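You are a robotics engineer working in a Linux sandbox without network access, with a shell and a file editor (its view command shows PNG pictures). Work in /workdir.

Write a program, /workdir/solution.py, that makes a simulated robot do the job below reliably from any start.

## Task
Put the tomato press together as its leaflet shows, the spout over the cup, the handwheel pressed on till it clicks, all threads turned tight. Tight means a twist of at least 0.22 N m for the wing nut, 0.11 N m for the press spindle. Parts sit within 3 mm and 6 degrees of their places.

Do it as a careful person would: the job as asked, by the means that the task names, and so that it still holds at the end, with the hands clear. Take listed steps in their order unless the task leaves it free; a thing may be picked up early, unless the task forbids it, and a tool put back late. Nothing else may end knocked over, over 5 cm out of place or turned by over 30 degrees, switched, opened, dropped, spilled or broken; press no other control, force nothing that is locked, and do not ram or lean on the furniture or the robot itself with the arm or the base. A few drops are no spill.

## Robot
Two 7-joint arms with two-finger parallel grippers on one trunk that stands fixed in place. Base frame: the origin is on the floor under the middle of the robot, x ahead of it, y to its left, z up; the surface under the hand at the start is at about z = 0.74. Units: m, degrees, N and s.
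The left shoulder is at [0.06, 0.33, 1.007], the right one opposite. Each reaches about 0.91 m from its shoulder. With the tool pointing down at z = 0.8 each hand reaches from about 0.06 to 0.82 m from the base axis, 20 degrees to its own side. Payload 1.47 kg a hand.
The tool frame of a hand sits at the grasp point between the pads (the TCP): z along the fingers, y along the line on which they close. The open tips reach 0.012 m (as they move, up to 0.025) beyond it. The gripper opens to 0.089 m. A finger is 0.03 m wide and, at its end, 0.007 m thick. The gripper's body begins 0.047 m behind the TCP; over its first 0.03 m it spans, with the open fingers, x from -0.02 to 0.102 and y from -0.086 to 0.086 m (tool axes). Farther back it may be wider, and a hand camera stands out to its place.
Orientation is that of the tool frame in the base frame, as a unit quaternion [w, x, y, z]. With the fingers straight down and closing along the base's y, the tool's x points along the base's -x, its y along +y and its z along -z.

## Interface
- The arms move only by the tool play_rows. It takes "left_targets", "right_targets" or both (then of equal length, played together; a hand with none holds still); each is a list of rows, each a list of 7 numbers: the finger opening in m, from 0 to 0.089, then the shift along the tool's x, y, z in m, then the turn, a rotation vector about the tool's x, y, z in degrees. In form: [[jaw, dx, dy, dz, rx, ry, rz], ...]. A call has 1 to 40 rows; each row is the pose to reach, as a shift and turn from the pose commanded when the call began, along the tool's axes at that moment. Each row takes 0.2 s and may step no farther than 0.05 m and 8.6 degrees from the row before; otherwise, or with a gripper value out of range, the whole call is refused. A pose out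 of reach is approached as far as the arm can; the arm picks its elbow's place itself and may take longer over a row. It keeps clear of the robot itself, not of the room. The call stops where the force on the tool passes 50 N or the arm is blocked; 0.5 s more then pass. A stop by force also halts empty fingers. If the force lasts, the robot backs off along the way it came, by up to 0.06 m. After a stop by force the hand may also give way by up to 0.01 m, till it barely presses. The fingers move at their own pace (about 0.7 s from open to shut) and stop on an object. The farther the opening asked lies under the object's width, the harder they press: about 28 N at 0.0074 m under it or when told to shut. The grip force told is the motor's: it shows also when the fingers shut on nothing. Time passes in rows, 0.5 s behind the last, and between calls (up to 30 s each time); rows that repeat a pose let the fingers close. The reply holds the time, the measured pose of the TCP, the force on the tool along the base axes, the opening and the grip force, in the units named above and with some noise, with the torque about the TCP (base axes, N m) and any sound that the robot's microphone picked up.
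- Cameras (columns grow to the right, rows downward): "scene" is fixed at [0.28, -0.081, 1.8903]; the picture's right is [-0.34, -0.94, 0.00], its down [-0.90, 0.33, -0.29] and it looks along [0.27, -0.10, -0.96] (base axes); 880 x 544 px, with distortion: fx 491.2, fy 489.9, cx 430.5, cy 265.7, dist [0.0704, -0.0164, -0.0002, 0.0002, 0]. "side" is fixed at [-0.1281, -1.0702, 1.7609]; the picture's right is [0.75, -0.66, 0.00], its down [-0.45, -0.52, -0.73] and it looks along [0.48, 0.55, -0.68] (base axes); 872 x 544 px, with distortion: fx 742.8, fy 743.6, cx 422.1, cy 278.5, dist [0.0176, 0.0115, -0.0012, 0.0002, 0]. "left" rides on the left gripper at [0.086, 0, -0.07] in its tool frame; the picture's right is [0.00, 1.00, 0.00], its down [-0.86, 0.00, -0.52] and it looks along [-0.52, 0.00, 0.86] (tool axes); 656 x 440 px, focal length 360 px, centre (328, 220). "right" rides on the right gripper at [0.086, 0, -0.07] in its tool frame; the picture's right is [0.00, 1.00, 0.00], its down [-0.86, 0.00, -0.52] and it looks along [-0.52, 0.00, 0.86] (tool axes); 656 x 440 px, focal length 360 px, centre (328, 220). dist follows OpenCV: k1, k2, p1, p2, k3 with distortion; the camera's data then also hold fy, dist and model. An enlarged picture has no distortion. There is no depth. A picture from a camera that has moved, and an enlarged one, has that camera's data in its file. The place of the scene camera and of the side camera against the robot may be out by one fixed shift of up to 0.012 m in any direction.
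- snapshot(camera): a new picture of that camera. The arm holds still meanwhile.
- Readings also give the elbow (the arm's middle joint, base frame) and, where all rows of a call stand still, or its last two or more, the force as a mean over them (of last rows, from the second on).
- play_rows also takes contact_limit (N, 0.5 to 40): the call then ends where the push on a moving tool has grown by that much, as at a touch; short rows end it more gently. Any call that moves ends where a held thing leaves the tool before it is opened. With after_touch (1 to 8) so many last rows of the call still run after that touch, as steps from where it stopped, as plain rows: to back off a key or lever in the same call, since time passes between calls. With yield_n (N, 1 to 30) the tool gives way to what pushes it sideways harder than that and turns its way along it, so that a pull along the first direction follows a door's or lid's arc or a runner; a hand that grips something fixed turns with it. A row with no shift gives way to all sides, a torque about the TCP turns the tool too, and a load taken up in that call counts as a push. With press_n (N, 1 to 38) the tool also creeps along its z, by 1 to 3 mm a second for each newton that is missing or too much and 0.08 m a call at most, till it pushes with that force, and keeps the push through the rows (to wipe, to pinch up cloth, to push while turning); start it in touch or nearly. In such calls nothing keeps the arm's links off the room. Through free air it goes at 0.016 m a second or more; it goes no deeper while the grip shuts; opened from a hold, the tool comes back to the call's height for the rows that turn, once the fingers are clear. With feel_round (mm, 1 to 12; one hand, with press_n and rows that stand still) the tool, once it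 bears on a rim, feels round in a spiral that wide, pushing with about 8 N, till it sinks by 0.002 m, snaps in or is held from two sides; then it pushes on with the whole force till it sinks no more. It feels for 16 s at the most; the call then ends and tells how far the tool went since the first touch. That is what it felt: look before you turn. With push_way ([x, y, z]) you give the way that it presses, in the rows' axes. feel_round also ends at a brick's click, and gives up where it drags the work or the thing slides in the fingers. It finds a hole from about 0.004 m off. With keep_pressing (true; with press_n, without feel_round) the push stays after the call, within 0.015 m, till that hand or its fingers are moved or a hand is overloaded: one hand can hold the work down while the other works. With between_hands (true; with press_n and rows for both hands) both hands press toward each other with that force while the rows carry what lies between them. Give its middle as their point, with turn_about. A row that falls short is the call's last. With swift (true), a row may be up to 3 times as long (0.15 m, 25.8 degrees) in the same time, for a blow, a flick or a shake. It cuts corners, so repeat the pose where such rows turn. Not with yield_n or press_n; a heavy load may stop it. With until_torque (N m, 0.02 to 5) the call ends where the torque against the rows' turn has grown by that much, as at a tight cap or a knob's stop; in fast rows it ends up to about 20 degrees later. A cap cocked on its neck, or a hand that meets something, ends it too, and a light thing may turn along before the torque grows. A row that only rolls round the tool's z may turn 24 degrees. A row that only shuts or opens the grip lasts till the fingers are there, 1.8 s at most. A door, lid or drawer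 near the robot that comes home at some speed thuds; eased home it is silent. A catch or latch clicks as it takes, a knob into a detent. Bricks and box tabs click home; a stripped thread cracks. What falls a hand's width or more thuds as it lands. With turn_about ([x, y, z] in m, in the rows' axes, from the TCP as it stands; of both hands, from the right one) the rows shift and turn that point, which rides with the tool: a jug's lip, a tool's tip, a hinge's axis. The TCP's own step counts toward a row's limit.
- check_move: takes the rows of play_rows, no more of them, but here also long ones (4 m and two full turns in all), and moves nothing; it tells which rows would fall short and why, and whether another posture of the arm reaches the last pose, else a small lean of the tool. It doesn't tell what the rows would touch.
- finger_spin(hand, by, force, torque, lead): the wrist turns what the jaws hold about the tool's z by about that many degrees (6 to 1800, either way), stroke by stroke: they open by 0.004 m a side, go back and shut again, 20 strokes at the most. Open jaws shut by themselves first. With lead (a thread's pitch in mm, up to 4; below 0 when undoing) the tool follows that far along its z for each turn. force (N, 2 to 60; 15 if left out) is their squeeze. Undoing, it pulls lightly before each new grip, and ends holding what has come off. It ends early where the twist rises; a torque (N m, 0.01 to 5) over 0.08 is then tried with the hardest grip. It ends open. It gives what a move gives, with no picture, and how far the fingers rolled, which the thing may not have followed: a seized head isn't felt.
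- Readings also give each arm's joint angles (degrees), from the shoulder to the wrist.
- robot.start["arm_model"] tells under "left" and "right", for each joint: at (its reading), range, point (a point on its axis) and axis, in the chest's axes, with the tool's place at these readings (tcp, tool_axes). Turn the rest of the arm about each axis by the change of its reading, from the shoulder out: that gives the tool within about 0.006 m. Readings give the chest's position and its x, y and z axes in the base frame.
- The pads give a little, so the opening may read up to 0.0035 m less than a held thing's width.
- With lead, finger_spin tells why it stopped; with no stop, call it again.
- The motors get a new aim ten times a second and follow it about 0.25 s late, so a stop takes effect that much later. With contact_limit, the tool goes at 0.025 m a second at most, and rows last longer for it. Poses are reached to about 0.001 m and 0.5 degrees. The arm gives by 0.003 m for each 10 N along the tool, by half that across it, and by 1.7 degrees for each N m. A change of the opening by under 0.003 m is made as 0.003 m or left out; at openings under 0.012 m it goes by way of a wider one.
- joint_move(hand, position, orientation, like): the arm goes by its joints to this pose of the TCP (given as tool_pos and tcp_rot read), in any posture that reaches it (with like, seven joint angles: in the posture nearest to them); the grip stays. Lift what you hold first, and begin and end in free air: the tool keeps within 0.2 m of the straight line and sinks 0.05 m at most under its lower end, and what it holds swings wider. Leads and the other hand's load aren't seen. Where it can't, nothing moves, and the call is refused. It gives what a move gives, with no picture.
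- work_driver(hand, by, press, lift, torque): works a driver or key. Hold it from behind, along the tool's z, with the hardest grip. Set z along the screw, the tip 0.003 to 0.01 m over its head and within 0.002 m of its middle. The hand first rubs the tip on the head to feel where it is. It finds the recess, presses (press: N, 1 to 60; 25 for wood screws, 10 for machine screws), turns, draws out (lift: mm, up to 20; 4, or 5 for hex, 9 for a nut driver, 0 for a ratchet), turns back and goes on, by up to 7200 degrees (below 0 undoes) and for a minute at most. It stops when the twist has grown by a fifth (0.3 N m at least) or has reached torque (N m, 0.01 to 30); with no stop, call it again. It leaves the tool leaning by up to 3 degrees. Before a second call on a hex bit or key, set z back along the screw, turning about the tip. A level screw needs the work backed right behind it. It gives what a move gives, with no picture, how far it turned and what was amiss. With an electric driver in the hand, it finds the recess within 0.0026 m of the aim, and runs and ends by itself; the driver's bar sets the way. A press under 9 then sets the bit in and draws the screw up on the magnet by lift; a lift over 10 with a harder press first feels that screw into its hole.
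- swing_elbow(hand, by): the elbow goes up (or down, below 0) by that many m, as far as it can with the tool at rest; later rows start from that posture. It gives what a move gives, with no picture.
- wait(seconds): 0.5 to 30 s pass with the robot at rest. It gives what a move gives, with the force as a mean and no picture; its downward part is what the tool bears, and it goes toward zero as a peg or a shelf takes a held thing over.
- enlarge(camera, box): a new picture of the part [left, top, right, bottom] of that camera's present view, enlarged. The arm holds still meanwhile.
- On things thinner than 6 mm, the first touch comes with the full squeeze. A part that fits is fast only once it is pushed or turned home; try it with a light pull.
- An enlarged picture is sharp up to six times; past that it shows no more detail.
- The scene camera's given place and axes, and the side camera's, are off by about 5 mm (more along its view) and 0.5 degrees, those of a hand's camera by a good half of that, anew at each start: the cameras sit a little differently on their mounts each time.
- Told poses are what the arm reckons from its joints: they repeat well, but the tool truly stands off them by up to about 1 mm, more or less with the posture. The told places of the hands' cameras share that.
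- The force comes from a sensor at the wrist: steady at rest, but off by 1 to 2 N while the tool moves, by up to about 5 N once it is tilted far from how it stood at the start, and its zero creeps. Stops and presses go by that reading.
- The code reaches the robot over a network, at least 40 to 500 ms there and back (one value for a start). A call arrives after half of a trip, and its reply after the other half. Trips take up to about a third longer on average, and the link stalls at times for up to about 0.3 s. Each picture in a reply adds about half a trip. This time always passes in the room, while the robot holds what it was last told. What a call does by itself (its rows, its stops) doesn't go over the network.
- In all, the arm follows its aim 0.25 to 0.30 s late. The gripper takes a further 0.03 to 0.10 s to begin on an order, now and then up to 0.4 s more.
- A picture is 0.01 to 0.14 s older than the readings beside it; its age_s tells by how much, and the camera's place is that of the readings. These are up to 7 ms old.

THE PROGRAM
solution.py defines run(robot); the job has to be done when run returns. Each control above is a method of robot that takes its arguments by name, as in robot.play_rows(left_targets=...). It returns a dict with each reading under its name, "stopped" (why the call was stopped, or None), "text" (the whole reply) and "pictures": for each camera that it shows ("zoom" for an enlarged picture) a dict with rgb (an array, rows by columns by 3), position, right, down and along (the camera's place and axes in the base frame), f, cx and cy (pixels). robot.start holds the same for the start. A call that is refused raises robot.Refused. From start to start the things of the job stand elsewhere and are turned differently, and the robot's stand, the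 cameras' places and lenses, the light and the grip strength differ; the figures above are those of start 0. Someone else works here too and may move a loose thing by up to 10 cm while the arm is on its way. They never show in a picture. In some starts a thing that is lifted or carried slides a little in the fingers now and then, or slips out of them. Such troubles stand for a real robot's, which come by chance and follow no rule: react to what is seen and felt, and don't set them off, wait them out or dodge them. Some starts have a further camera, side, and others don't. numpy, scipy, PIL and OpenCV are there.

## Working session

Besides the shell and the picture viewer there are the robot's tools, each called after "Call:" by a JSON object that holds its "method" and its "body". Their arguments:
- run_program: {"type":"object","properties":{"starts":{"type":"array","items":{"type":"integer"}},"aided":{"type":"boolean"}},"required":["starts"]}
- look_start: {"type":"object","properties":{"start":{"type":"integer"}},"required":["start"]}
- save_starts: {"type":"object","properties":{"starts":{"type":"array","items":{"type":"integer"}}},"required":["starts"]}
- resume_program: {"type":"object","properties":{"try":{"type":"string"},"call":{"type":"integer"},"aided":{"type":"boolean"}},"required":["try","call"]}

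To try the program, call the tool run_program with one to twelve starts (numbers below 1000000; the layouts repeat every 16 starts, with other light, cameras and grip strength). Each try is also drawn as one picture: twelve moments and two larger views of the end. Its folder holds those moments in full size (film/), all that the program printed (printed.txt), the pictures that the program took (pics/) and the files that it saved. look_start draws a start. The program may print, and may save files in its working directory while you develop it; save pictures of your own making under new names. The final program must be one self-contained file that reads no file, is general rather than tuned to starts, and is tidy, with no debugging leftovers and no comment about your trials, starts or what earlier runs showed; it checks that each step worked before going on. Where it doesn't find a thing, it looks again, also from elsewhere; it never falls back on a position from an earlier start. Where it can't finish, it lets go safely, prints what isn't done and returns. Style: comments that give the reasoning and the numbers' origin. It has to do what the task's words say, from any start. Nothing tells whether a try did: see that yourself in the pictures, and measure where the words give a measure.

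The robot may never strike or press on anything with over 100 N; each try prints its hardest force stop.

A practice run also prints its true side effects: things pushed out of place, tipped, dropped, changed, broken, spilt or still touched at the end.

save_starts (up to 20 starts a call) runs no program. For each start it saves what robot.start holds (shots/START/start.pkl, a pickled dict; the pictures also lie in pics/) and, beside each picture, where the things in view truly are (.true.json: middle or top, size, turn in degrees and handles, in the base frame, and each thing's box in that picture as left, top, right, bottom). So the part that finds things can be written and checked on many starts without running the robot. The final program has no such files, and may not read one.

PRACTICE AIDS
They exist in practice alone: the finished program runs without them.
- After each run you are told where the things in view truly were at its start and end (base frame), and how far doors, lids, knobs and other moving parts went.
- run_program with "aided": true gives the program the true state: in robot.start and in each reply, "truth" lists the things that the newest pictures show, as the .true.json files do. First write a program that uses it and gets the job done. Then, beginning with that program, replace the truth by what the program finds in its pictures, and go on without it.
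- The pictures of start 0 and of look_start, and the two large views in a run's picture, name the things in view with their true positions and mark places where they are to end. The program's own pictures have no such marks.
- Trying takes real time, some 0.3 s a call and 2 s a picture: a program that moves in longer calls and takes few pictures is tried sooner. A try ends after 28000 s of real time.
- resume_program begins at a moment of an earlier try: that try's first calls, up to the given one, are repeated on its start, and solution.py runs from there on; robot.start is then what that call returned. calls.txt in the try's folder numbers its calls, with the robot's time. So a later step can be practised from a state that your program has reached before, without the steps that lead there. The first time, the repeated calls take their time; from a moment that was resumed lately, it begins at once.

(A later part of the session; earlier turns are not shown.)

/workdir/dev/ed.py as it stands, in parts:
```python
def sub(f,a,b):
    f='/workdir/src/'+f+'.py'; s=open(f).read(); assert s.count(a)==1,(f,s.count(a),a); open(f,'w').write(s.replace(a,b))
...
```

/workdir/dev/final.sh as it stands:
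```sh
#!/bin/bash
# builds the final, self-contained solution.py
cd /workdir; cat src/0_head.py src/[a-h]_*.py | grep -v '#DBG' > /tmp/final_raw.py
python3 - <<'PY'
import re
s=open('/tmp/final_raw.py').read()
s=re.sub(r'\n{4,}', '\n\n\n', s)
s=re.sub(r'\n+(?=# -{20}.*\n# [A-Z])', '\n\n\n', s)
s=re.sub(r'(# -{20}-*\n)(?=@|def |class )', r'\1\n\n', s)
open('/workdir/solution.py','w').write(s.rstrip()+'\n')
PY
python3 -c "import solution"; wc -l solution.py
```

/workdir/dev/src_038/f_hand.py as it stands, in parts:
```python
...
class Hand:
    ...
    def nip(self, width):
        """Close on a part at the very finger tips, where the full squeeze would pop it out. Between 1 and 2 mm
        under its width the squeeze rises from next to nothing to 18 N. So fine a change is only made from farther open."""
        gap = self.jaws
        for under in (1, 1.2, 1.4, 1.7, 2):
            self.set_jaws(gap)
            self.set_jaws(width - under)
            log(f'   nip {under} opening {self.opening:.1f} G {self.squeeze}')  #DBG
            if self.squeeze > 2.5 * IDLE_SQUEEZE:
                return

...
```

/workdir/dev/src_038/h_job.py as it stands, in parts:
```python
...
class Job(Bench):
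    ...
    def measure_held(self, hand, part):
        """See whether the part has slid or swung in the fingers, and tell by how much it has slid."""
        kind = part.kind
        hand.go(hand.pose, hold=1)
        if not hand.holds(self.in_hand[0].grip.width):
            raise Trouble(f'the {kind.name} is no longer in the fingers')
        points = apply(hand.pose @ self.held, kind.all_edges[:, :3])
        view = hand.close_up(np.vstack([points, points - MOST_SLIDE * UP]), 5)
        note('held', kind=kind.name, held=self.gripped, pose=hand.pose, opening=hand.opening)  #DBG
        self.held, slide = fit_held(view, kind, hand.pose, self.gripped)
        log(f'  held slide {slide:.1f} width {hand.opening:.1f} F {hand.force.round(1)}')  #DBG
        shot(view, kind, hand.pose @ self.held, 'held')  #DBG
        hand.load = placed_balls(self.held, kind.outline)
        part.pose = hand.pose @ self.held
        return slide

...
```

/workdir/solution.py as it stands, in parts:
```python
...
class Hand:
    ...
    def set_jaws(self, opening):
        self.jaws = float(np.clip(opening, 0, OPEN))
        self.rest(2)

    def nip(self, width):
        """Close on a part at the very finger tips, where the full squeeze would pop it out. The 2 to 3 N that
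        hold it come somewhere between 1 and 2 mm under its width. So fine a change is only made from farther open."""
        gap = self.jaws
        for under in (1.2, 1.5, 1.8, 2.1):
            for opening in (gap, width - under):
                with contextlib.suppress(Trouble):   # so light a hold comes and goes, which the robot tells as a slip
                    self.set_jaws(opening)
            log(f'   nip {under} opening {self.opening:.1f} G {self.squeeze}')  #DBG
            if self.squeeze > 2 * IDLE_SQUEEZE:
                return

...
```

```bash
cd /workdir; for s in 124 126 116 113; do echo == $s; grep -E 'VAR|nip|OK|FAIL|STOP|held slide|skim|carried|LOST' runs/040_start$s/log.txt | sed -E 's/^\[[0-9]+\] +//; s/opening //; s/ width.*//; s/ F \[.*//; s/skim at .* (-?[0-9.]+) ?\]/z\1/; s/held slide/s/; s/STOP stopped in/STOP/' | cut -c1-50 | tr '\n' '|' | sed 's/VAR/\nVAR/g'; echo; done
```

```text
== 124
s -0.3|s 0.5|
VAR A right 0 3|z-1.6|nip 1 24.8 G 2.4 Fz 1|s 0.0|carried 24.8 2.5|s 0.1|OK|
VAR B right 0 3|z-1.7|nip 1 24.5 G 0.8 Fz 4|nip 1.3 24.5 G 2.1 Fz 4|s -0.8|carried 24.5 1.6|s -0.8|OK|
VAR A right 0 3|z-1.7|nip 1 24.8 G 1.7 Fz 1|nip 1.2 24.8 G 2.9 Fz 1|s 0.1|carried 24.8 2.4|s 0.1|OK|
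VAR B right 0 3|z-1.8|nip 1 24.8 G 4.8 Fz 4|s -0.4|carried 24.8 4.8|s -0.4|OK|
VAR A right 24 1|z-1.2|nip 1 24.5 G 0.1 Fz 1|nip 1.2 24.0 G 0.5 Fz 1|nip 1.4 24.0 G 0.4 Fz 0|nip 1.7 24.0 G 2.1 Fz 0|s 0.7|carried 24.0 2.1|s 0.7|OK|
VAR B right 24 1|z-1.2|nip 1 24.5 G 0.8 Fz 4|nip 1.3 24.0 G 0.0 Fz 4|nip 1.6 24.0 G 0.6 Fz 5|nip 2 24.0 G 6.3 Fz 4|FAIL the washer is no longer in the fingers|
VAR A left 0 3|z-1.8|nip 1 24.5 G 0.9 Fz 1|nip 1.2 24.5 G 0.5 Fz -0|nip 1.4 24.5 G 2.6 Fz -0|s 1.3|carried 24.0 3.4|s 1.0|OK|
VAR B left 0 3|z-1.9|nip 1 24.0 G 3.5 Fz 3|s -0.8|carried 24.0 2.9|s -0.8|OK|
VAR A left 0 3|z-1.8|nip 1 24.5 G 2.2 Fz 1|s 0.3|carried 24.5 1.7|s 0.9|OK|
VAR B left 0 3|z-1.6|nip 1 24.8 G 1.3 Fz 6|STOP row 4 (left hand): the held thing left the to|FAIL the part slipped out of the left hand|
VAR A left 24 1|z-1.|nip 1 23.5 G 0.4 Fz 1|nip 1.2 23.5 G 0.1 Fz 0|nip 1.4 23.5 G 0.2 Fz 0|nip 1.7 23.5 G 2.4 Fz 1|s 0.6|carried 23.5 2.2|s 0.6|OK|
VAR B left 24 1|z-1.2|nip 1 24.5 G 0.0 Fz 3|nip 1.3 24.0 G 0.1 Fz 4|nip 1.6 24.0 G 5.8 Fz 3|s 1.2|carried 23.5 6.1|s 1.2|OK|
== 126
s 0.2|s -2.0|
VAR A right 0 3|z-1.6|nip 1 24.1 G 0.1 Fz 1|nip 1.2 24.1 G 0.1 Fz -0|nip 1.4 24.1 G 2.4 Fz -0|s 0.0|carried 24.1 1.9|s -0.0|OK|
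VAR B right 0 3|z-1.8|nip 1 24.5 G 2.0 Fz 3|nip 1.3 24.5 G 2.1 Fz 5|s 1.4|carried 24.5 1.9|s 1.4|OK|
VAR A right 0 3|z-1.5|nip 1 24.5 G 0.6 Fz 1|nip 1.2 24.5 G 2.8 Fz -0|s -0.2|carried 24.5 2.5|s -0.2|OK|
VAR B right 0 3|z-1.3|nip 1 24.1 G 8.6 Fz 4|s 0.1|carried 24.1 8.2|s 0.1|OK|
VAR A right 24 1|z-1.|nip 1 24.1 G 0.4 Fz 0|nip 1.2 24.1 G 0.1 Fz 0|nip 1.4 24.1 G 0.0 Fz -0|nip 1.7 24.1 G 2.0 Fz -0|nip 2 24.1 G 3.2 Fz -0|s 0.4|carried 24.1 2.8|s 0.5|OK|
VAR B right 24 1|z-0.9|nip 1 24.1 G 1.0 Fz 6|nip 1.3 24.1 G 1.9 Fz 3|nip 1.6 23.4 G 2.8 Fz 1|s 1.5|carried 23.4 3.2|s 1.5|OK|
VAR A left 0 3|z-1.9|nip 1 24.8 G 2.0 Fz 1|nip 1.2 24.8 G 2.3 Fz 1|s -0.1|carried 24.8 3.0|s -0.2|OK|
VAR B left 0 3|z-2.1|nip 1 24.8 G 2.5 Fz 3|s -0.0|carried 24.8 2.6|s 0.0|OK|
VAR A left 0 3|z-2.3|nip 1 24.8 G 1.9 Fz 1|STOP row 2 (left hand): the held thing left the to|FAIL the part slipped out of the left hand|
VAR B left 0 3|z-2.2|nip 1 24.8 G 3.2 Fz 3|s -1.0|carried 24.8 2.5|s -1.0|OK|
VAR A left 24 1|z-1.5|nip 1 24.1 G 0.4 Fz 1|nip 1.2 24.1 G 0.1 Fz 0|nip 1.4 24.1 G 0.0 Fz 0|nip 1.7 23.4 G 0.9 Fz 1|nip 2 23.4 G 2.4 Fz 2|FAIL the washer is no longer in the fingers|
VAR B left 24 1|z-1.5|nip 1 24.1 G 0.4 Fz 6|nip 1.3 24.1 G 1.8 Fz 4|nip 1.6 23.4 G 1.9 Fz 4|nip 2 23.1 G 1.7 Fz 4|FAIL the washer is no longer in the fingers|
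== 116
s 0.5|s 0.2|
VAR A right 0 3|z-1.8|nip 1 24.4 G 0.0 Fz 0|nip 1.2 24.0 G 1.9 Fz 0|nip 1.4 24.0 G 0.1 Fz -0|nip 1.7 24.0 G 2.5 Fz 0|s -0.5|carried 24.0 2.7|s -0.5|OK|
VAR B right 0 3|z-1.9|nip 1 24.4 G 1.0 Fz 6|nip 1.3 24.4 G 4.8 Fz 3|s -0.5|carried 24.4 4.8|s -0.5|OK|
VAR A right 0 3|z-1.6|nip 1 24.4 G 1.0 Fz 1|nip 1.2 24.4 G 2.7 Fz -0|s 0.1|carried 24.4 2.0|s 0.1|OK|
VAR B right 0 3|z-1.7|nip 1 24.0 G 0.4 Fz 3|nip 1.3 24.0 G 0.6 Fz 2|nip 1.6 24.0 G 0.1 Fz 4|nip 2 24.0 G 2.8 Fz 6|s -0.4|carried 24.0 2.8|s -0.4|OK|
VAR A right 24 1|z-1.1|nip 1 24.4 G 0.3 Fz -0|nip 1.2 23.5 G 0.3 Fz -1|nip 1.4 23.5 G 0.1 Fz -1|nip 1.7 23.5 G 1.7 Fz -1|nip 2 23.5 G 2.3 Fz -1|s 0.4|carried 23.5 2.0|s 0.4|OK|
VAR B right 24 1|z-1.3|nip 1 24.0 G 2.4 Fz 3|s 0.4|carried 24.0 2.8|s 0.4|OK|
VAR A left 0 3|z-2.1|nip 1 24.9 G 2.1 Fz 0|s -0.4|carried 24.9 1.7|s -0.3|OK|
VAR B left 0 3|z-2.3|nip 1 24.4 G 1.2 Fz 4|nip 1.3 24.4 G 0.4 Fz 4|nip 1.6 24.4 G 8.2 Fz 4|s -1.4|carried 24.4 8.1|s -1.4|OK|
VAR A left 0 3|z-2.3|nip 1 24.9 G 1.7 Fz 0|nip 1.2 24.9 G 2.6 Fz 0|s -0.3|carried 24.9 2.5|s -0.3|OK|
VAR B left 0 3|z-2.1|nip 1 24.4 G 1.0 Fz 4|nip 1.3 24.4 G 0.4 Fz 4|nip 1.6 24.4 G 1.4 Fz 4|nip 2 24.4 G 16.0 Fz 2|s -2.0|carried 24.4 16.0|s -2.1|OK|
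VAR A left 24 1|z-1.7|nip 1 24.0 G 0.1 Fz 1|nip 1.2 24.0 G 0.1 Fz 1|nip 1.4 24.0 G 0.1 Fz 0|nip 1.7 22.9 G 0.4 Fz 2|nip 2 23.1 G 0.1 Fz 1|FAIL the jaws closed to 23 mm on the washer|
VAR B left 24 1|z-1.6|nip 1 24.4 G 6.0 Fz 4|FAIL the washer is no longer in the fingers|
== 113
s 0.7|s 0.8|
VAR A right 0 3|z-1.|nip 1 24.9 G 2.3 Fz 0|s 1.2|carried 24.9 2.4|s 1.1|OK|
VAR B right 0 3|z-1.1|nip 1 24.9 G 2.3 Fz 4|s 1.1|carried 24.9 2.2|s 1.0|OK|
VAR A right 0 3|z-1.1|nip 1 24.9 G 2.4 Fz 0|s 1.3|carried 24.9 2.2|s 1.2|OK|
VAR B right 0 3|z-1.3|STOP row 4 (right hand): the held thing left the t|FAIL the part slipped out of the right hand|
VAR A right 24 1|z-0.7|nip 1 24.3 G 0.1 Fz 1|nip 1.2 24.0 G 0.8 Fz 1|nip 1.4 24.0 G 0.9 Fz 1|nip 1.7 23.7 G 2.1 Fz 1|FAIL the washer is no longer in the fingers|
VAR B right 24 1|z-0.8|nip 1 24.0 G 0.4 Fz 5|nip 1.3 23.7 G 6.4 Fz 5|s 1.6|carried 23.7 5.9|s 1.5|OK|
VAR A left 0 3|z-1.9|nip 1 24.9 G 2.7 Fz 0|s -0.2|carried 24.9 2.3|s -0.2|OK|
VAR B left 0 3|z-1.8|nip 1 24.9 G 2.2 Fz 4|s -0.9|carried 24.9 1.7|s -0.8|OK|
VAR A left 0 3|z-2.|nip 1 24.9 G 2.3 Fz 1|s -0.1|carried 24.9 2.2|s -0.0|OK|
VAR B left 0 3|z-1.8|nip 1 24.9 G 9.0 Fz 4|s -0.8|carried 24.9 9.3|s -1.2|OK|
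VAR A left 24 1|z-1.2|nip 1 24.0 G 0.8 Fz 1|nip 1.2 24.0 G 0.1 Fz 1|nip 1.4 23.1 G 0.3 Fz 1|nip 1.7 23.7 G 0.5 Fz 1|nip 2 22.8 G 1.0 Fz 1|FAIL the jaws closed to 23 mm on the washer|
VAR B left 24 1|z-1.3|nip 1 23.1 G 3.1 Fz 5|FAIL the washer is no longer in the fingers|
```

```bash
cd /workdir/dev; cat > p.py <<'E'
from ed import *
sub('f_hand', '''        for under in (1.2, 1.5, 1.8, 2.1):
            for opening in (gap, width - under):
                with contextlib.suppress(Trouble):   # so light a hold comes and goes, which the robot tells as a slip
                    self.set_jaws(opening)
''', '''        for under in (1, 1.2, 1.4, 1.7, 2):
            self.set_jaws(gap)
            self.set_jaws(width - under)
''')
E
python3 p.py; cd ..; dev/final.sh; grep -c -E 'DBG|log\(|shot\(|note\(|meddle|save\(' solution.py; grep -n -E 'DBG|log\(|[^p]shot\(|note\(|meddle|save\(|open\(' solution.py; wc solution.py; grep -n -A12 'def nip' solution.py; diff dev/final_037.py solution.py | grep -c '^[<>]'; cp solution.py dev/final_041.py; rm -rf dev/src_041; cp -r src dev/src_041; cat src/g_find.py
```

```text
1935 solution.py
2
245:        logs = np.log(cv2.GaussianBlur(self.rgb.astype(np.float32), (0, 0), 0.7) + 12)
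  1935  13777 106262 solution.py
1066:    def nip(self, width):
1067-        """Close on a part at the very finger tips, where the full squeeze would pop it out. The 2 to 3 N that
1068-        hold it come somewhere between 1 and 2 mm under its width. So fine a change is only made from farther open."""
1069-        gap = self.jaws
1070-        for under in (1, 1.2, 1.4, 1.7, 2):
1071-            self.set_jaws(gap)
1072-            self.set_jaws(width - under)
1073-            if self.squeeze > 2 * IDLE_SQUEEZE:
1074-                return
1075-
1076-    def loosen(self):
1077-        """Let go of whatever the jaws squeeze."""
1078-        if self.squeeze > IDLE_SQUEEZE or self.jaws < self.opening - 1:
55
# ---------------------------------------------------------------------------------------------
# What is where on the bench.
# ---------------------------------------------------------------------------------------------
TOPS = (0.0, 11.0, 21.5, BEAM_TOP)   # what a part may come to lie on: the table, the base plate, the rack, the beam
SURE_SHARE = 0.85                    # no wrong lie of a part has this share of its edges in the right places


def paint_of(views, kind, frame):
    """'red', 'yellow', 'grey' or 'wood', from the hue of the part's faces against that of the table.

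    Measured so, red paint lies over 0.8 in the red channel, the yellow pad under -1.2 in the blue
    one, and steel, white and black have about 0.85 more blue than red; the limits lie halfway."""
    inward = 0.3 * (lean_of(frame) > 45)   # seen from the side, a rim is the part's very outline
    points = apply(frame, kind.face[:, :3] * (1 - inward) + kind.middle * inward)
    hues = np.vstack([sample(view.colour, view.project(points[shown])) - view.hand.table_colour
                      for view in views if (shown := view.shows(points)).any()] or [np.zeros(3)])
    _, red, blue = np.median(hues, 0)
    return 'red' if red > 0.55 and blue > -0.8 else 'yellow' if blue < -0.7 else 'grey' if blue - red > 0.3 else 'wood'


def fit_resting(views, kind, frame, reaches, rise=0.01):
    """Measure a part that keeps its lean, and its height to about `rise`: (pose, share)."""
    middle = apply(frame, kind.middle)
    about_middle = shifted(frame, -middle)
    turns = kind.repeat or lean_of(frame) > 0
    return fit(views, kind.edges_at(frame), lambda x: upright(*(middle + x[:3]), x[3] if turns else 0) @ about_middle,
               (5, 5, rise, 8), reaches)


def best_fit(fits):
    return max(fits, key=lambda found: found[1])


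def fit_freely(views, kind, frame):
    """Measure a part that may lie any way, in pictures from several sides: (pose, share).
    It is tried both with the lean left free from the first, and with the lean kept till the end."""
    def freely(start, reaches):
        middle = apply(start, kind.middle)
        about_middle = shifted(start, -middle)
        return fit(views, kind.all_edges, lambda x: pose(middle + x[:3], x[3:]) @ about_middle, (5, 5, 5, 10, 10, 10), reaches)

    frame, share = best_fit([freely(frame, (4, 3, 2, 1.2, 0.7, 0.5, 0.4)),
                             freely(fit_resting(views, kind, frame, (2, 1.2, 0.7))[0], (0.7, 0.5, 0.4))])
    middle, lean = apply(frame, kind.middle), lean_of(frame)
    if not kind.repeat:   # a round part's y is made level, so that grips can close along it
        frame = upright(*middle, heading(frame[:3, 2])) @ pose(turn=(0, lean, 0)) @ pose(-kind.middle)
    # Within the pictures' error of 2.5 mm it is taken to rest flat, which is known more exactly.
    for rest in (kind.lying(each, top) for each in (kind.rests[0], 180) for top in (kind.shelf, 0)):
        if abs(apply(frame - rest, kind.outline[:, :3])[:, 2]).max() < 2.5:
            yaw = heading(frame[:3, 1]) - 90
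            return fit_resting(views, kind, upright(*middle[:2], 0, yaw) @ rest, (1, 0.6, 0.4))[0], share
    return frame, share


def pad_edges(opening):
    """The end and the far side of both pads, in the tool frame. No error of the arm bears on them, so they
    are sampled densely enough to count for more than the base."""
    y, z = opening / 2, tip_length(opening) - 1.25
    return both_sides(line((11, y, z), (-11, y, z), step=0.1), line((-14.45, y, z - 4), (-14.45, y, z - 26), step=0.1))


def fit_camera(hand, views, of_pads):
    """Work out how the camera really sits on the gripper, and return the base's pose in this arm's readings.

    From afar a shift of the camera looks much like a turn, which leaves it up to 1 mm off. The pads
    are near and tell the two apart, so they join in once the base has given a first answer."""
    pivot = pose(apply(inv(CAMERA_MOUNT), (0, 0, 0)))
    pads = moved(pad_edges(of_pads.opening), hand.to_world @ of_pads.told @ inv(CAMERA_MOUNT))

    def base_for(x):
        hand.mount_error = mount @ pivot @ pose(x[4:7], x[7:]) @ inv(pivot)
        return upright(*x[:4]) @ base

    base, mount = np.eye(4), hand.mount_error
    base, share = fit(views, BASE.edges, base_for, (5, 5, 2, 1, 4, 4, 4, 0.3, 0.3, 0.3), (9, 7, 7, 5, 4, 3, 2, 1.2, 0.7, 0.5))
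    log('calibrated', hand.side, share, base[:3, 3], yaw_of(base), hand.mount_error[:3, 3], turn_vector(hand.mount_error))  #DBG
    mount = hand.mount_error
    base, joint_share = fit(views, BASE.edges, base_for, (2, 2, 2, 1, 2, 2, 2, 0.3, 0.3, 0.3), (3, 2, 1.2, 0.7, 0.5, 0.4),
                            known=[(of_pads, pads)])
    log('   with pads', joint_share, base[:3, 3], yaw_of(base), hand.mount_error[:3, 3], turn_vector(hand.mount_error))  #DBG
    if share < 0.3 or joint_share < 0.45:
        hand.mount_error = np.eye(4)
        raise Trouble(f'the {hand.side} camera does not make out the base and the fingers')
    return base


class Bench:
    """The things seen so far, and the ways to find them with the hands' cameras."""

    def __init__(self, robot):
        self.hands = [Hand(robot, side) for side in ('left', 'right')]
        self.parts = []

    def others(self, part):
        return [other for other in self.parts if other is not part]

    def obstacles(self, but=None):
        return Obstacles(self.others(but), ROOM)

    def park(self, hand):
        if norm((hand.pose - hand.home)[:3, 3]) > 20:
            hand.travel(hand.home, self.obstacles())

    def make_room_for(self, hand):
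        for other in self.hands:
            if other is not hand:
                self.park(other)

    def nearer_hand(self, part):
        hand = min(self.hands, key=lambda each: norm(part.middle - each.shoulder))
        self.make_room_for(hand)
        return hand

    def find_base(self):
        """Find the base in a wide picture; its frame becomes the world frame."""
        for hand in self.hands:   # the wrists may start at the end of their range, and have to unwind
            hand.go(raised(hand.pose, max(0, SWING_HEIGHT - hand.pose[2, 3])))
        for hand in self.hands:
            hand.swing_to(hand.home)
        unknown = Obstacles([], [block((280, 2000), (-2000, 2000), (0, 290))])
        for (x, y), hand in itertools.product(((600, 100), (480, 250)), self.hands):
            hand.travel(hand.within_reach(aimed_at((x, y * hand.sign, 500), 0, tool_turn(0, 35))), unknown)
            view = hand.picture()
            hand.table_colour = np.median(view.colour[::4, ::4], (0, 1))
            sweep = Sweep([view], (x, 0), np.array([350, 500]), 3)
            for score, frame in sweep.peaks(BASE.edges[::2], turned_rests(BASE, np.eye(4))[::2], 3, 60):
                frame, _ = fit_resting([view], BASE, frame, (6, 4, 3, 2))
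                log('base?', score, frame[:3, 3], yaw_of(frame), paint_of([view], BASE, frame))  #DBG
                if score > BASE.score and paint_of([view], BASE, frame) == BASE.paint:
                    for each in self.hands:
                        each.to_world = inv(frame)
                    self.parts = [Part(BASE, np.eye(4), mounted=True)]
                    return
            hand.travel(hand.home, unknown)
        raise Trouble('the base of the press is nowhere to be seen')

    def calibrate(self, hand):
        """Measure the base from six sides; the fits of rod and hole leave about 1 mm for all errors."""
        self.make_room_for(hand)
        target, views = np.array([-20, 0, 100.0]), []
        bearing = hand.bearing(target)
        for yaw, tilt, side in ((0, 0, 0), (-80, 25, 0), (-40, 40, 30), (0, 50, 0), (40, 40, -30), (80, 25, 0)):
            turn = upright(yaw=side) @ pose(turn=(0, -tilt, 0)) @ tool_turn(yaw - side)
            for more_tilt in range(0, 61, 5):
                tool = aimed_at(target, 340, upright(yaw=bearing) @ pose(turn=(0, -more_tilt, 0)) @ turn)
                if hand.reach_left(tool) > 10:
                    break
            hand.travel(hand.within_reach(raised(tool, max(0, 260 - tool[2, 3]))), self.obstacles())
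            hand.set_jaws(OPEN)
            views.append(hand.close_up(BASE.edges[:, :3], 12))
            if not yaw and tilt:   # here the black pads stand out against the table
                of_pads = hand.close_up(apply(hand.pose, pad_edges(hand.opening)[:, :3]), 12)
        hand.to_world = inv(fit_camera(hand, views, of_pads)) @ hand.to_world

    def overview(self, hand, shift):
        """Pictures straight down from 450 mm over this hand's half of the work area."""
        self.make_room_for(hand)
        views = []
        for x, y in ((-190, 120), (110, 120), (110, 380), (-190, 380)):
            tool = aimed_at((x + shift[0], y * hand.sign + shift[1], 450), 0, tool_turn(0, 31))
            hand.travel(hand.within_reach(tool), self.obstacles())
            hand.set_jaws(OPEN)
            views += hand.quarters()
        hand.table_colour = np.median([view.colour[::8, ::8].copy() for view in views], (0, 1, 2))
        return views

    def sightings(self, sweep, views, part, lies, least_score):
        """Poses that a sweep suggests for a part lying in one of these ways, the likeliest first.
        It must have its own colour, and stand on something that is not taken up by another thing."""
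        kind, found = part.kind, []
        taken = self.obstacles(part)
        for lie in lies:
            # Lying on its side it looks much the same from either end, so both halves of the turn get their say.
            for rests in np.array_split(turned_rests(kind, lie), 1 + (len(lies) > 1 and 45 < lean_of(lie) < 135)):
                found += sweep.peaks(kind.edges_at(lie)[::2], rests, 6, max(12, kind.radius / 3))
        for score, frame in sorted(found, key=lambda entry: -entry[0]):
            if score > least_score and taken.clearance(np.append(kind.foot(frame) + 2 * UP, 0)[None]) > 0 \
                    and (len(lies) == 1 or taken.clearance(placed_balls(frame, kind.outline)) < 4) \
                    and paint_of(views, kind, frame) == kind.paint:
                log(f'    {kind.name} score {score:.2f} at {apply(frame, kind.middle).round()} lean {lean_of(frame):.0f}')  #DBG
                yield frame

    def survey(self, views, doubted):
        """Find what is not known yet and lies the way it is laid out."""
        fine, coarse = (Sweep(views, *WORK_AREA, cell) for cell in (1.25, 2.5))
        for kind in (LEAFLET, RACK, *LOOSE_KINDS):
            while self.lacks(kind) and kind is not doubted:
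                part = Part(kind, kind.usual, mounted=kind in (LEAFLET, RACK))
                frame = next(self.sightings(coarse if kind.radius > 80 else fine, views, part, [kind.usual], kind.score), None)
                if frame is None:
                    break
                part.pose = fit_resting(views, kind, frame, (2.5, 1.5, 1))[0]
                self.parts.append(part)
        log('survey', [(p.kind.name, p.middle[:2].round().tolist(), round(yaw_of(p.pose))) for p in self.parts])  #DBG

    def lacks(self, kind):
        return sum(part.kind is kind for part in self.parts) < kind.count

    def take_stock(self, views=None, doubted=None):
        """Find all loose things afresh. If some are not seen, look again from other places.
        Those of the doubted kind may have fallen, and count as found only after a close look."""
        for shift in ((0, 0), (-70, -60), (70, 60)):
            views = views or [view for hand in self.hands for view in self.overview(hand, shift)]
            if shift == (0, 0):
                self.parts = [part for part in self.parts if part.mounted]
            self.survey(views, doubted)
            for kind in LOOSE_KINDS:
                while self.lacks(kind) and self.search(part := Part(kind, kind.usual), views, *WORK_AREA):
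                    self.parts.append(part)
            if not any(self.lacks(kind) for kind in (LEAFLET, RACK, *LOOSE_KINDS)):
                return
            views = None

    def get_bearings(self):
        if not self.parts:
            self.find_base()
        views = []
        for hand in self.hands:
            self.calibrate(hand)
            views += self.overview(hand, (0, 0))
        self.take_stock(views)

    def view_from(self, hand, point, distance, side):
        """Bring the camera about `distance` from a point, `side` degrees round from the far side of it.

        The point then lies in the part of the picture that the fingers leave free, and is seen 23 degrees
        off the vertical. The fingers lean outward only as far as the reach needs."""
        obstacles, balls = self.obstacles(), gripper_balls(OPEN, tip_length(OPEN))
        for farther in range(0, 300, 15):
            for lean in range(0, 36, 5):
                goal = aimed_at(point, distance + farther, tool_turn(hand.bearing(point), lean) @ upright(yaw=-side), 8)
                if hand.reach_left(goal) > 10:
                    break
            goal = hand.within_reach(goal)
            joints = hand.posture(goal)
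            if joints is not None and obstacles.clearance(np.vstack([placed_balls(goal, balls), hand.arm_balls(joints)])) > 25:
                break
        hand.travel(goal, obstacles)
        hand.set_jaws(OPEN)   # not sooner: beside the press, opening knuckles would push it

    def close_ups(self, hand, points, margin, distance, sides):
        views = []
        for side in sides:
            self.view_from(hand, (points.min(0) + points.max(0)) / 2, distance, side)
            views.append(hand.close_up(points, margin))
        return views

    def follow_base(self):
        """The base is not fastened, and a push slides it. Measure it again and move the world frame with it."""
        views = self.close_ups(self.nearer_hand(self.parts[0]), FOOT.edges[:, :3], 40, 360, (-100, 0, 100))
        peaks = Sweep(views, (0, 0), 130, 2).peaks(FOOT.edges, [upright(yaw=yaw) for yaw in range(-30, 31, 2)], 3, 10)
        frame, share = best_fit(fit_resting(views, FOOT, start, (4, 3, 2, 1.2, 0.7, 0.5))
                                for start in (np.eye(4), *(frame for _, frame in peaks)))
        log(f'  base share {share:.2f} at {frame[:3, 3].round(1)} yaw {yaw_of(frame):.2f}')  #DBG
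        shot(views[1], FOOT, frame, 'look')  #DBG
        if share < 0.18:   # the finished press hides over half of the outline
            raise Trouble('the base of the press is not seen where it was')
        if norm(apply(frame - np.eye(4), [(0, ROD_Y, 0), (0, -ROD_Y, 0)])).max() > 1:   # more than the pictures' error
            for hand in self.hands:
                hand.to_world = inv(frame) @ hand.to_world
            for part in self.parts:
                if not part.mounted or part.kind in (LEAFLET, RACK):
                    part.pose = inv(frame) @ part.pose

    def make_out(self, views, part):
        """The pose that fits these close pictures best, however the part lies: (pose, share)."""
        kind = part.kind
        fits = [fit_freely(views, kind, part.pose)]
        if fits[0][1] < SURE_SHARE:
            sweep = Sweep(views, part.middle, kind.radius + 25, 2.0 if kind.radius > 50 else 1.0)
            height = kind.foot(part.pose)[2]
            tops = {top for top in (*TOPS, kind.shelf, round(height)) if abs(top - height) < 60}
            starts = self.sightings(sweep, views, part, kind.lies(tops), 0.15)
            fits += [fit_freely(views, kind, start) for start in itertools.islice(starts, 10)]
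            # With a thin wall, its outer rim may have been laid on the inner one: 2.3 mm off.
            fits += [fit_freely(views, kind, shifted(start, 2.3 * direction(angle)))
                     for start in (part.pose, best_fit(fits)[0]) for angle in (0, 120, 240)]
        return best_fit(fits)

    def inspect(self, part, again=True):
        """Measure a loose part from three sides. Tells whether it is about where it was."""
        kind, hand, aim = part.kind, self.nearer_hand(part), part.middle
        views = self.close_ups(hand, aim[None], kind.radius + 20, max(175, 2.2 * (kind.radius + 20)), (-100, 0, 100))
        note('inspect', kind=kind.name, pose=part.pose, others=[(p.kind.name, p.pose) for p in self.others(part)])  #DBG
        frame, share = self.make_out(views, part)
        log(f'  seen {kind.name} share {share:.2f} moved by {(apply(frame, kind.middle) - aim).round(1)} lean {lean_of(frame):.1f} foot {kind.foot(frame).round(1)}')  #DBG
        shot(views[1], kind, frame, 'look')  #DBG
        # A wing nut's ring looks much like a washer, but no two loose things have the same middle.
        middle = apply(frame, kind.middle)
        if share < kind.share or any(norm((other.middle - middle)[:2]) < 6 for other in self.others(part) if not other.mounted):
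            return False
        part.pose = frame
        # Far from where it was expected, the pictures may have cut it off.
        return self.inspect(part, False) if again and norm(part.middle - aim) > 20 else True

    def search(self, part, views, middle, half):
        """Look closely at the likeliest places for a part that these wide pictures show in this area."""
        kind, last, tried = part.kind, part.pose, []
        sweep = Sweep(views, middle, half, 2.5 if kind.radius > 50 else 1.25)
        for part.pose in self.sightings(sweep, views, part, kind.lies({*TOPS, kind.shelf}), 0.2):
            if len(tried) < 4 and all(norm((part.middle - place)[:2]) > 20 for place in tried):
                tried.append(part.middle)
                if self.inspect(part):
                    return True
        part.pose = last
        return False

    def locate(self, part):
        """Measure a part where it was, or else search as far round as someone may have moved it, 100 mm."""
        if self.inspect(part):
            return True
        hand, half = self.nearer_hand(part), part.kind.radius + 135
        views = []
        for side in (-70, 70):
            self.view_from(hand, part.middle, 2.2 * half, side)
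            views += hand.quarters()
        return self.search(part, views, part.middle, half)

    def sits(self, hand, part, goal, least_share=0.3):
        """See from two sides, or else from four, whether the part sits within 3 mm of `goal`, and note it if so."""
        kind, views = part.kind, []
        shifts = (0 * UP, 4 * UP, 8 * UP, *(1.5 * direction(angle) for angle in (0, 120, 240)))
        starts = [goal @ upright(*shift, yaw) for shift in shifts for yaw in (range(0, 180, 15) if kind is NUT else (0,))]
        for sides in ((-70, 70), (120, 0)):
            views += self.close_ups(hand, apply(goal, kind.edges[:, :3]), 10, max(175, 2.5 * kind.radius), sides)
            frame, share = best_fit(fit_resting(views, kind, start, (2, 1.5, 1, 0.7, 0.4), 3) for start in starts)
            miss = (frame - goal)[:3, 3]
            log(f' mounted {kind.name} share {share:.2f} off {miss.round(1)} yaw {wrap(yaw_of(frame) - yaw_of(goal)):.1f}')  #DBG
            shot(views[-1], kind, frame, 'done')  #DBG
            if share > least_share and norm(miss) < 3:
                part.pose, part.mounted = raised(frame, -miss[2]), True   # the seat's height is known more exactly
                return True
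        return False
```

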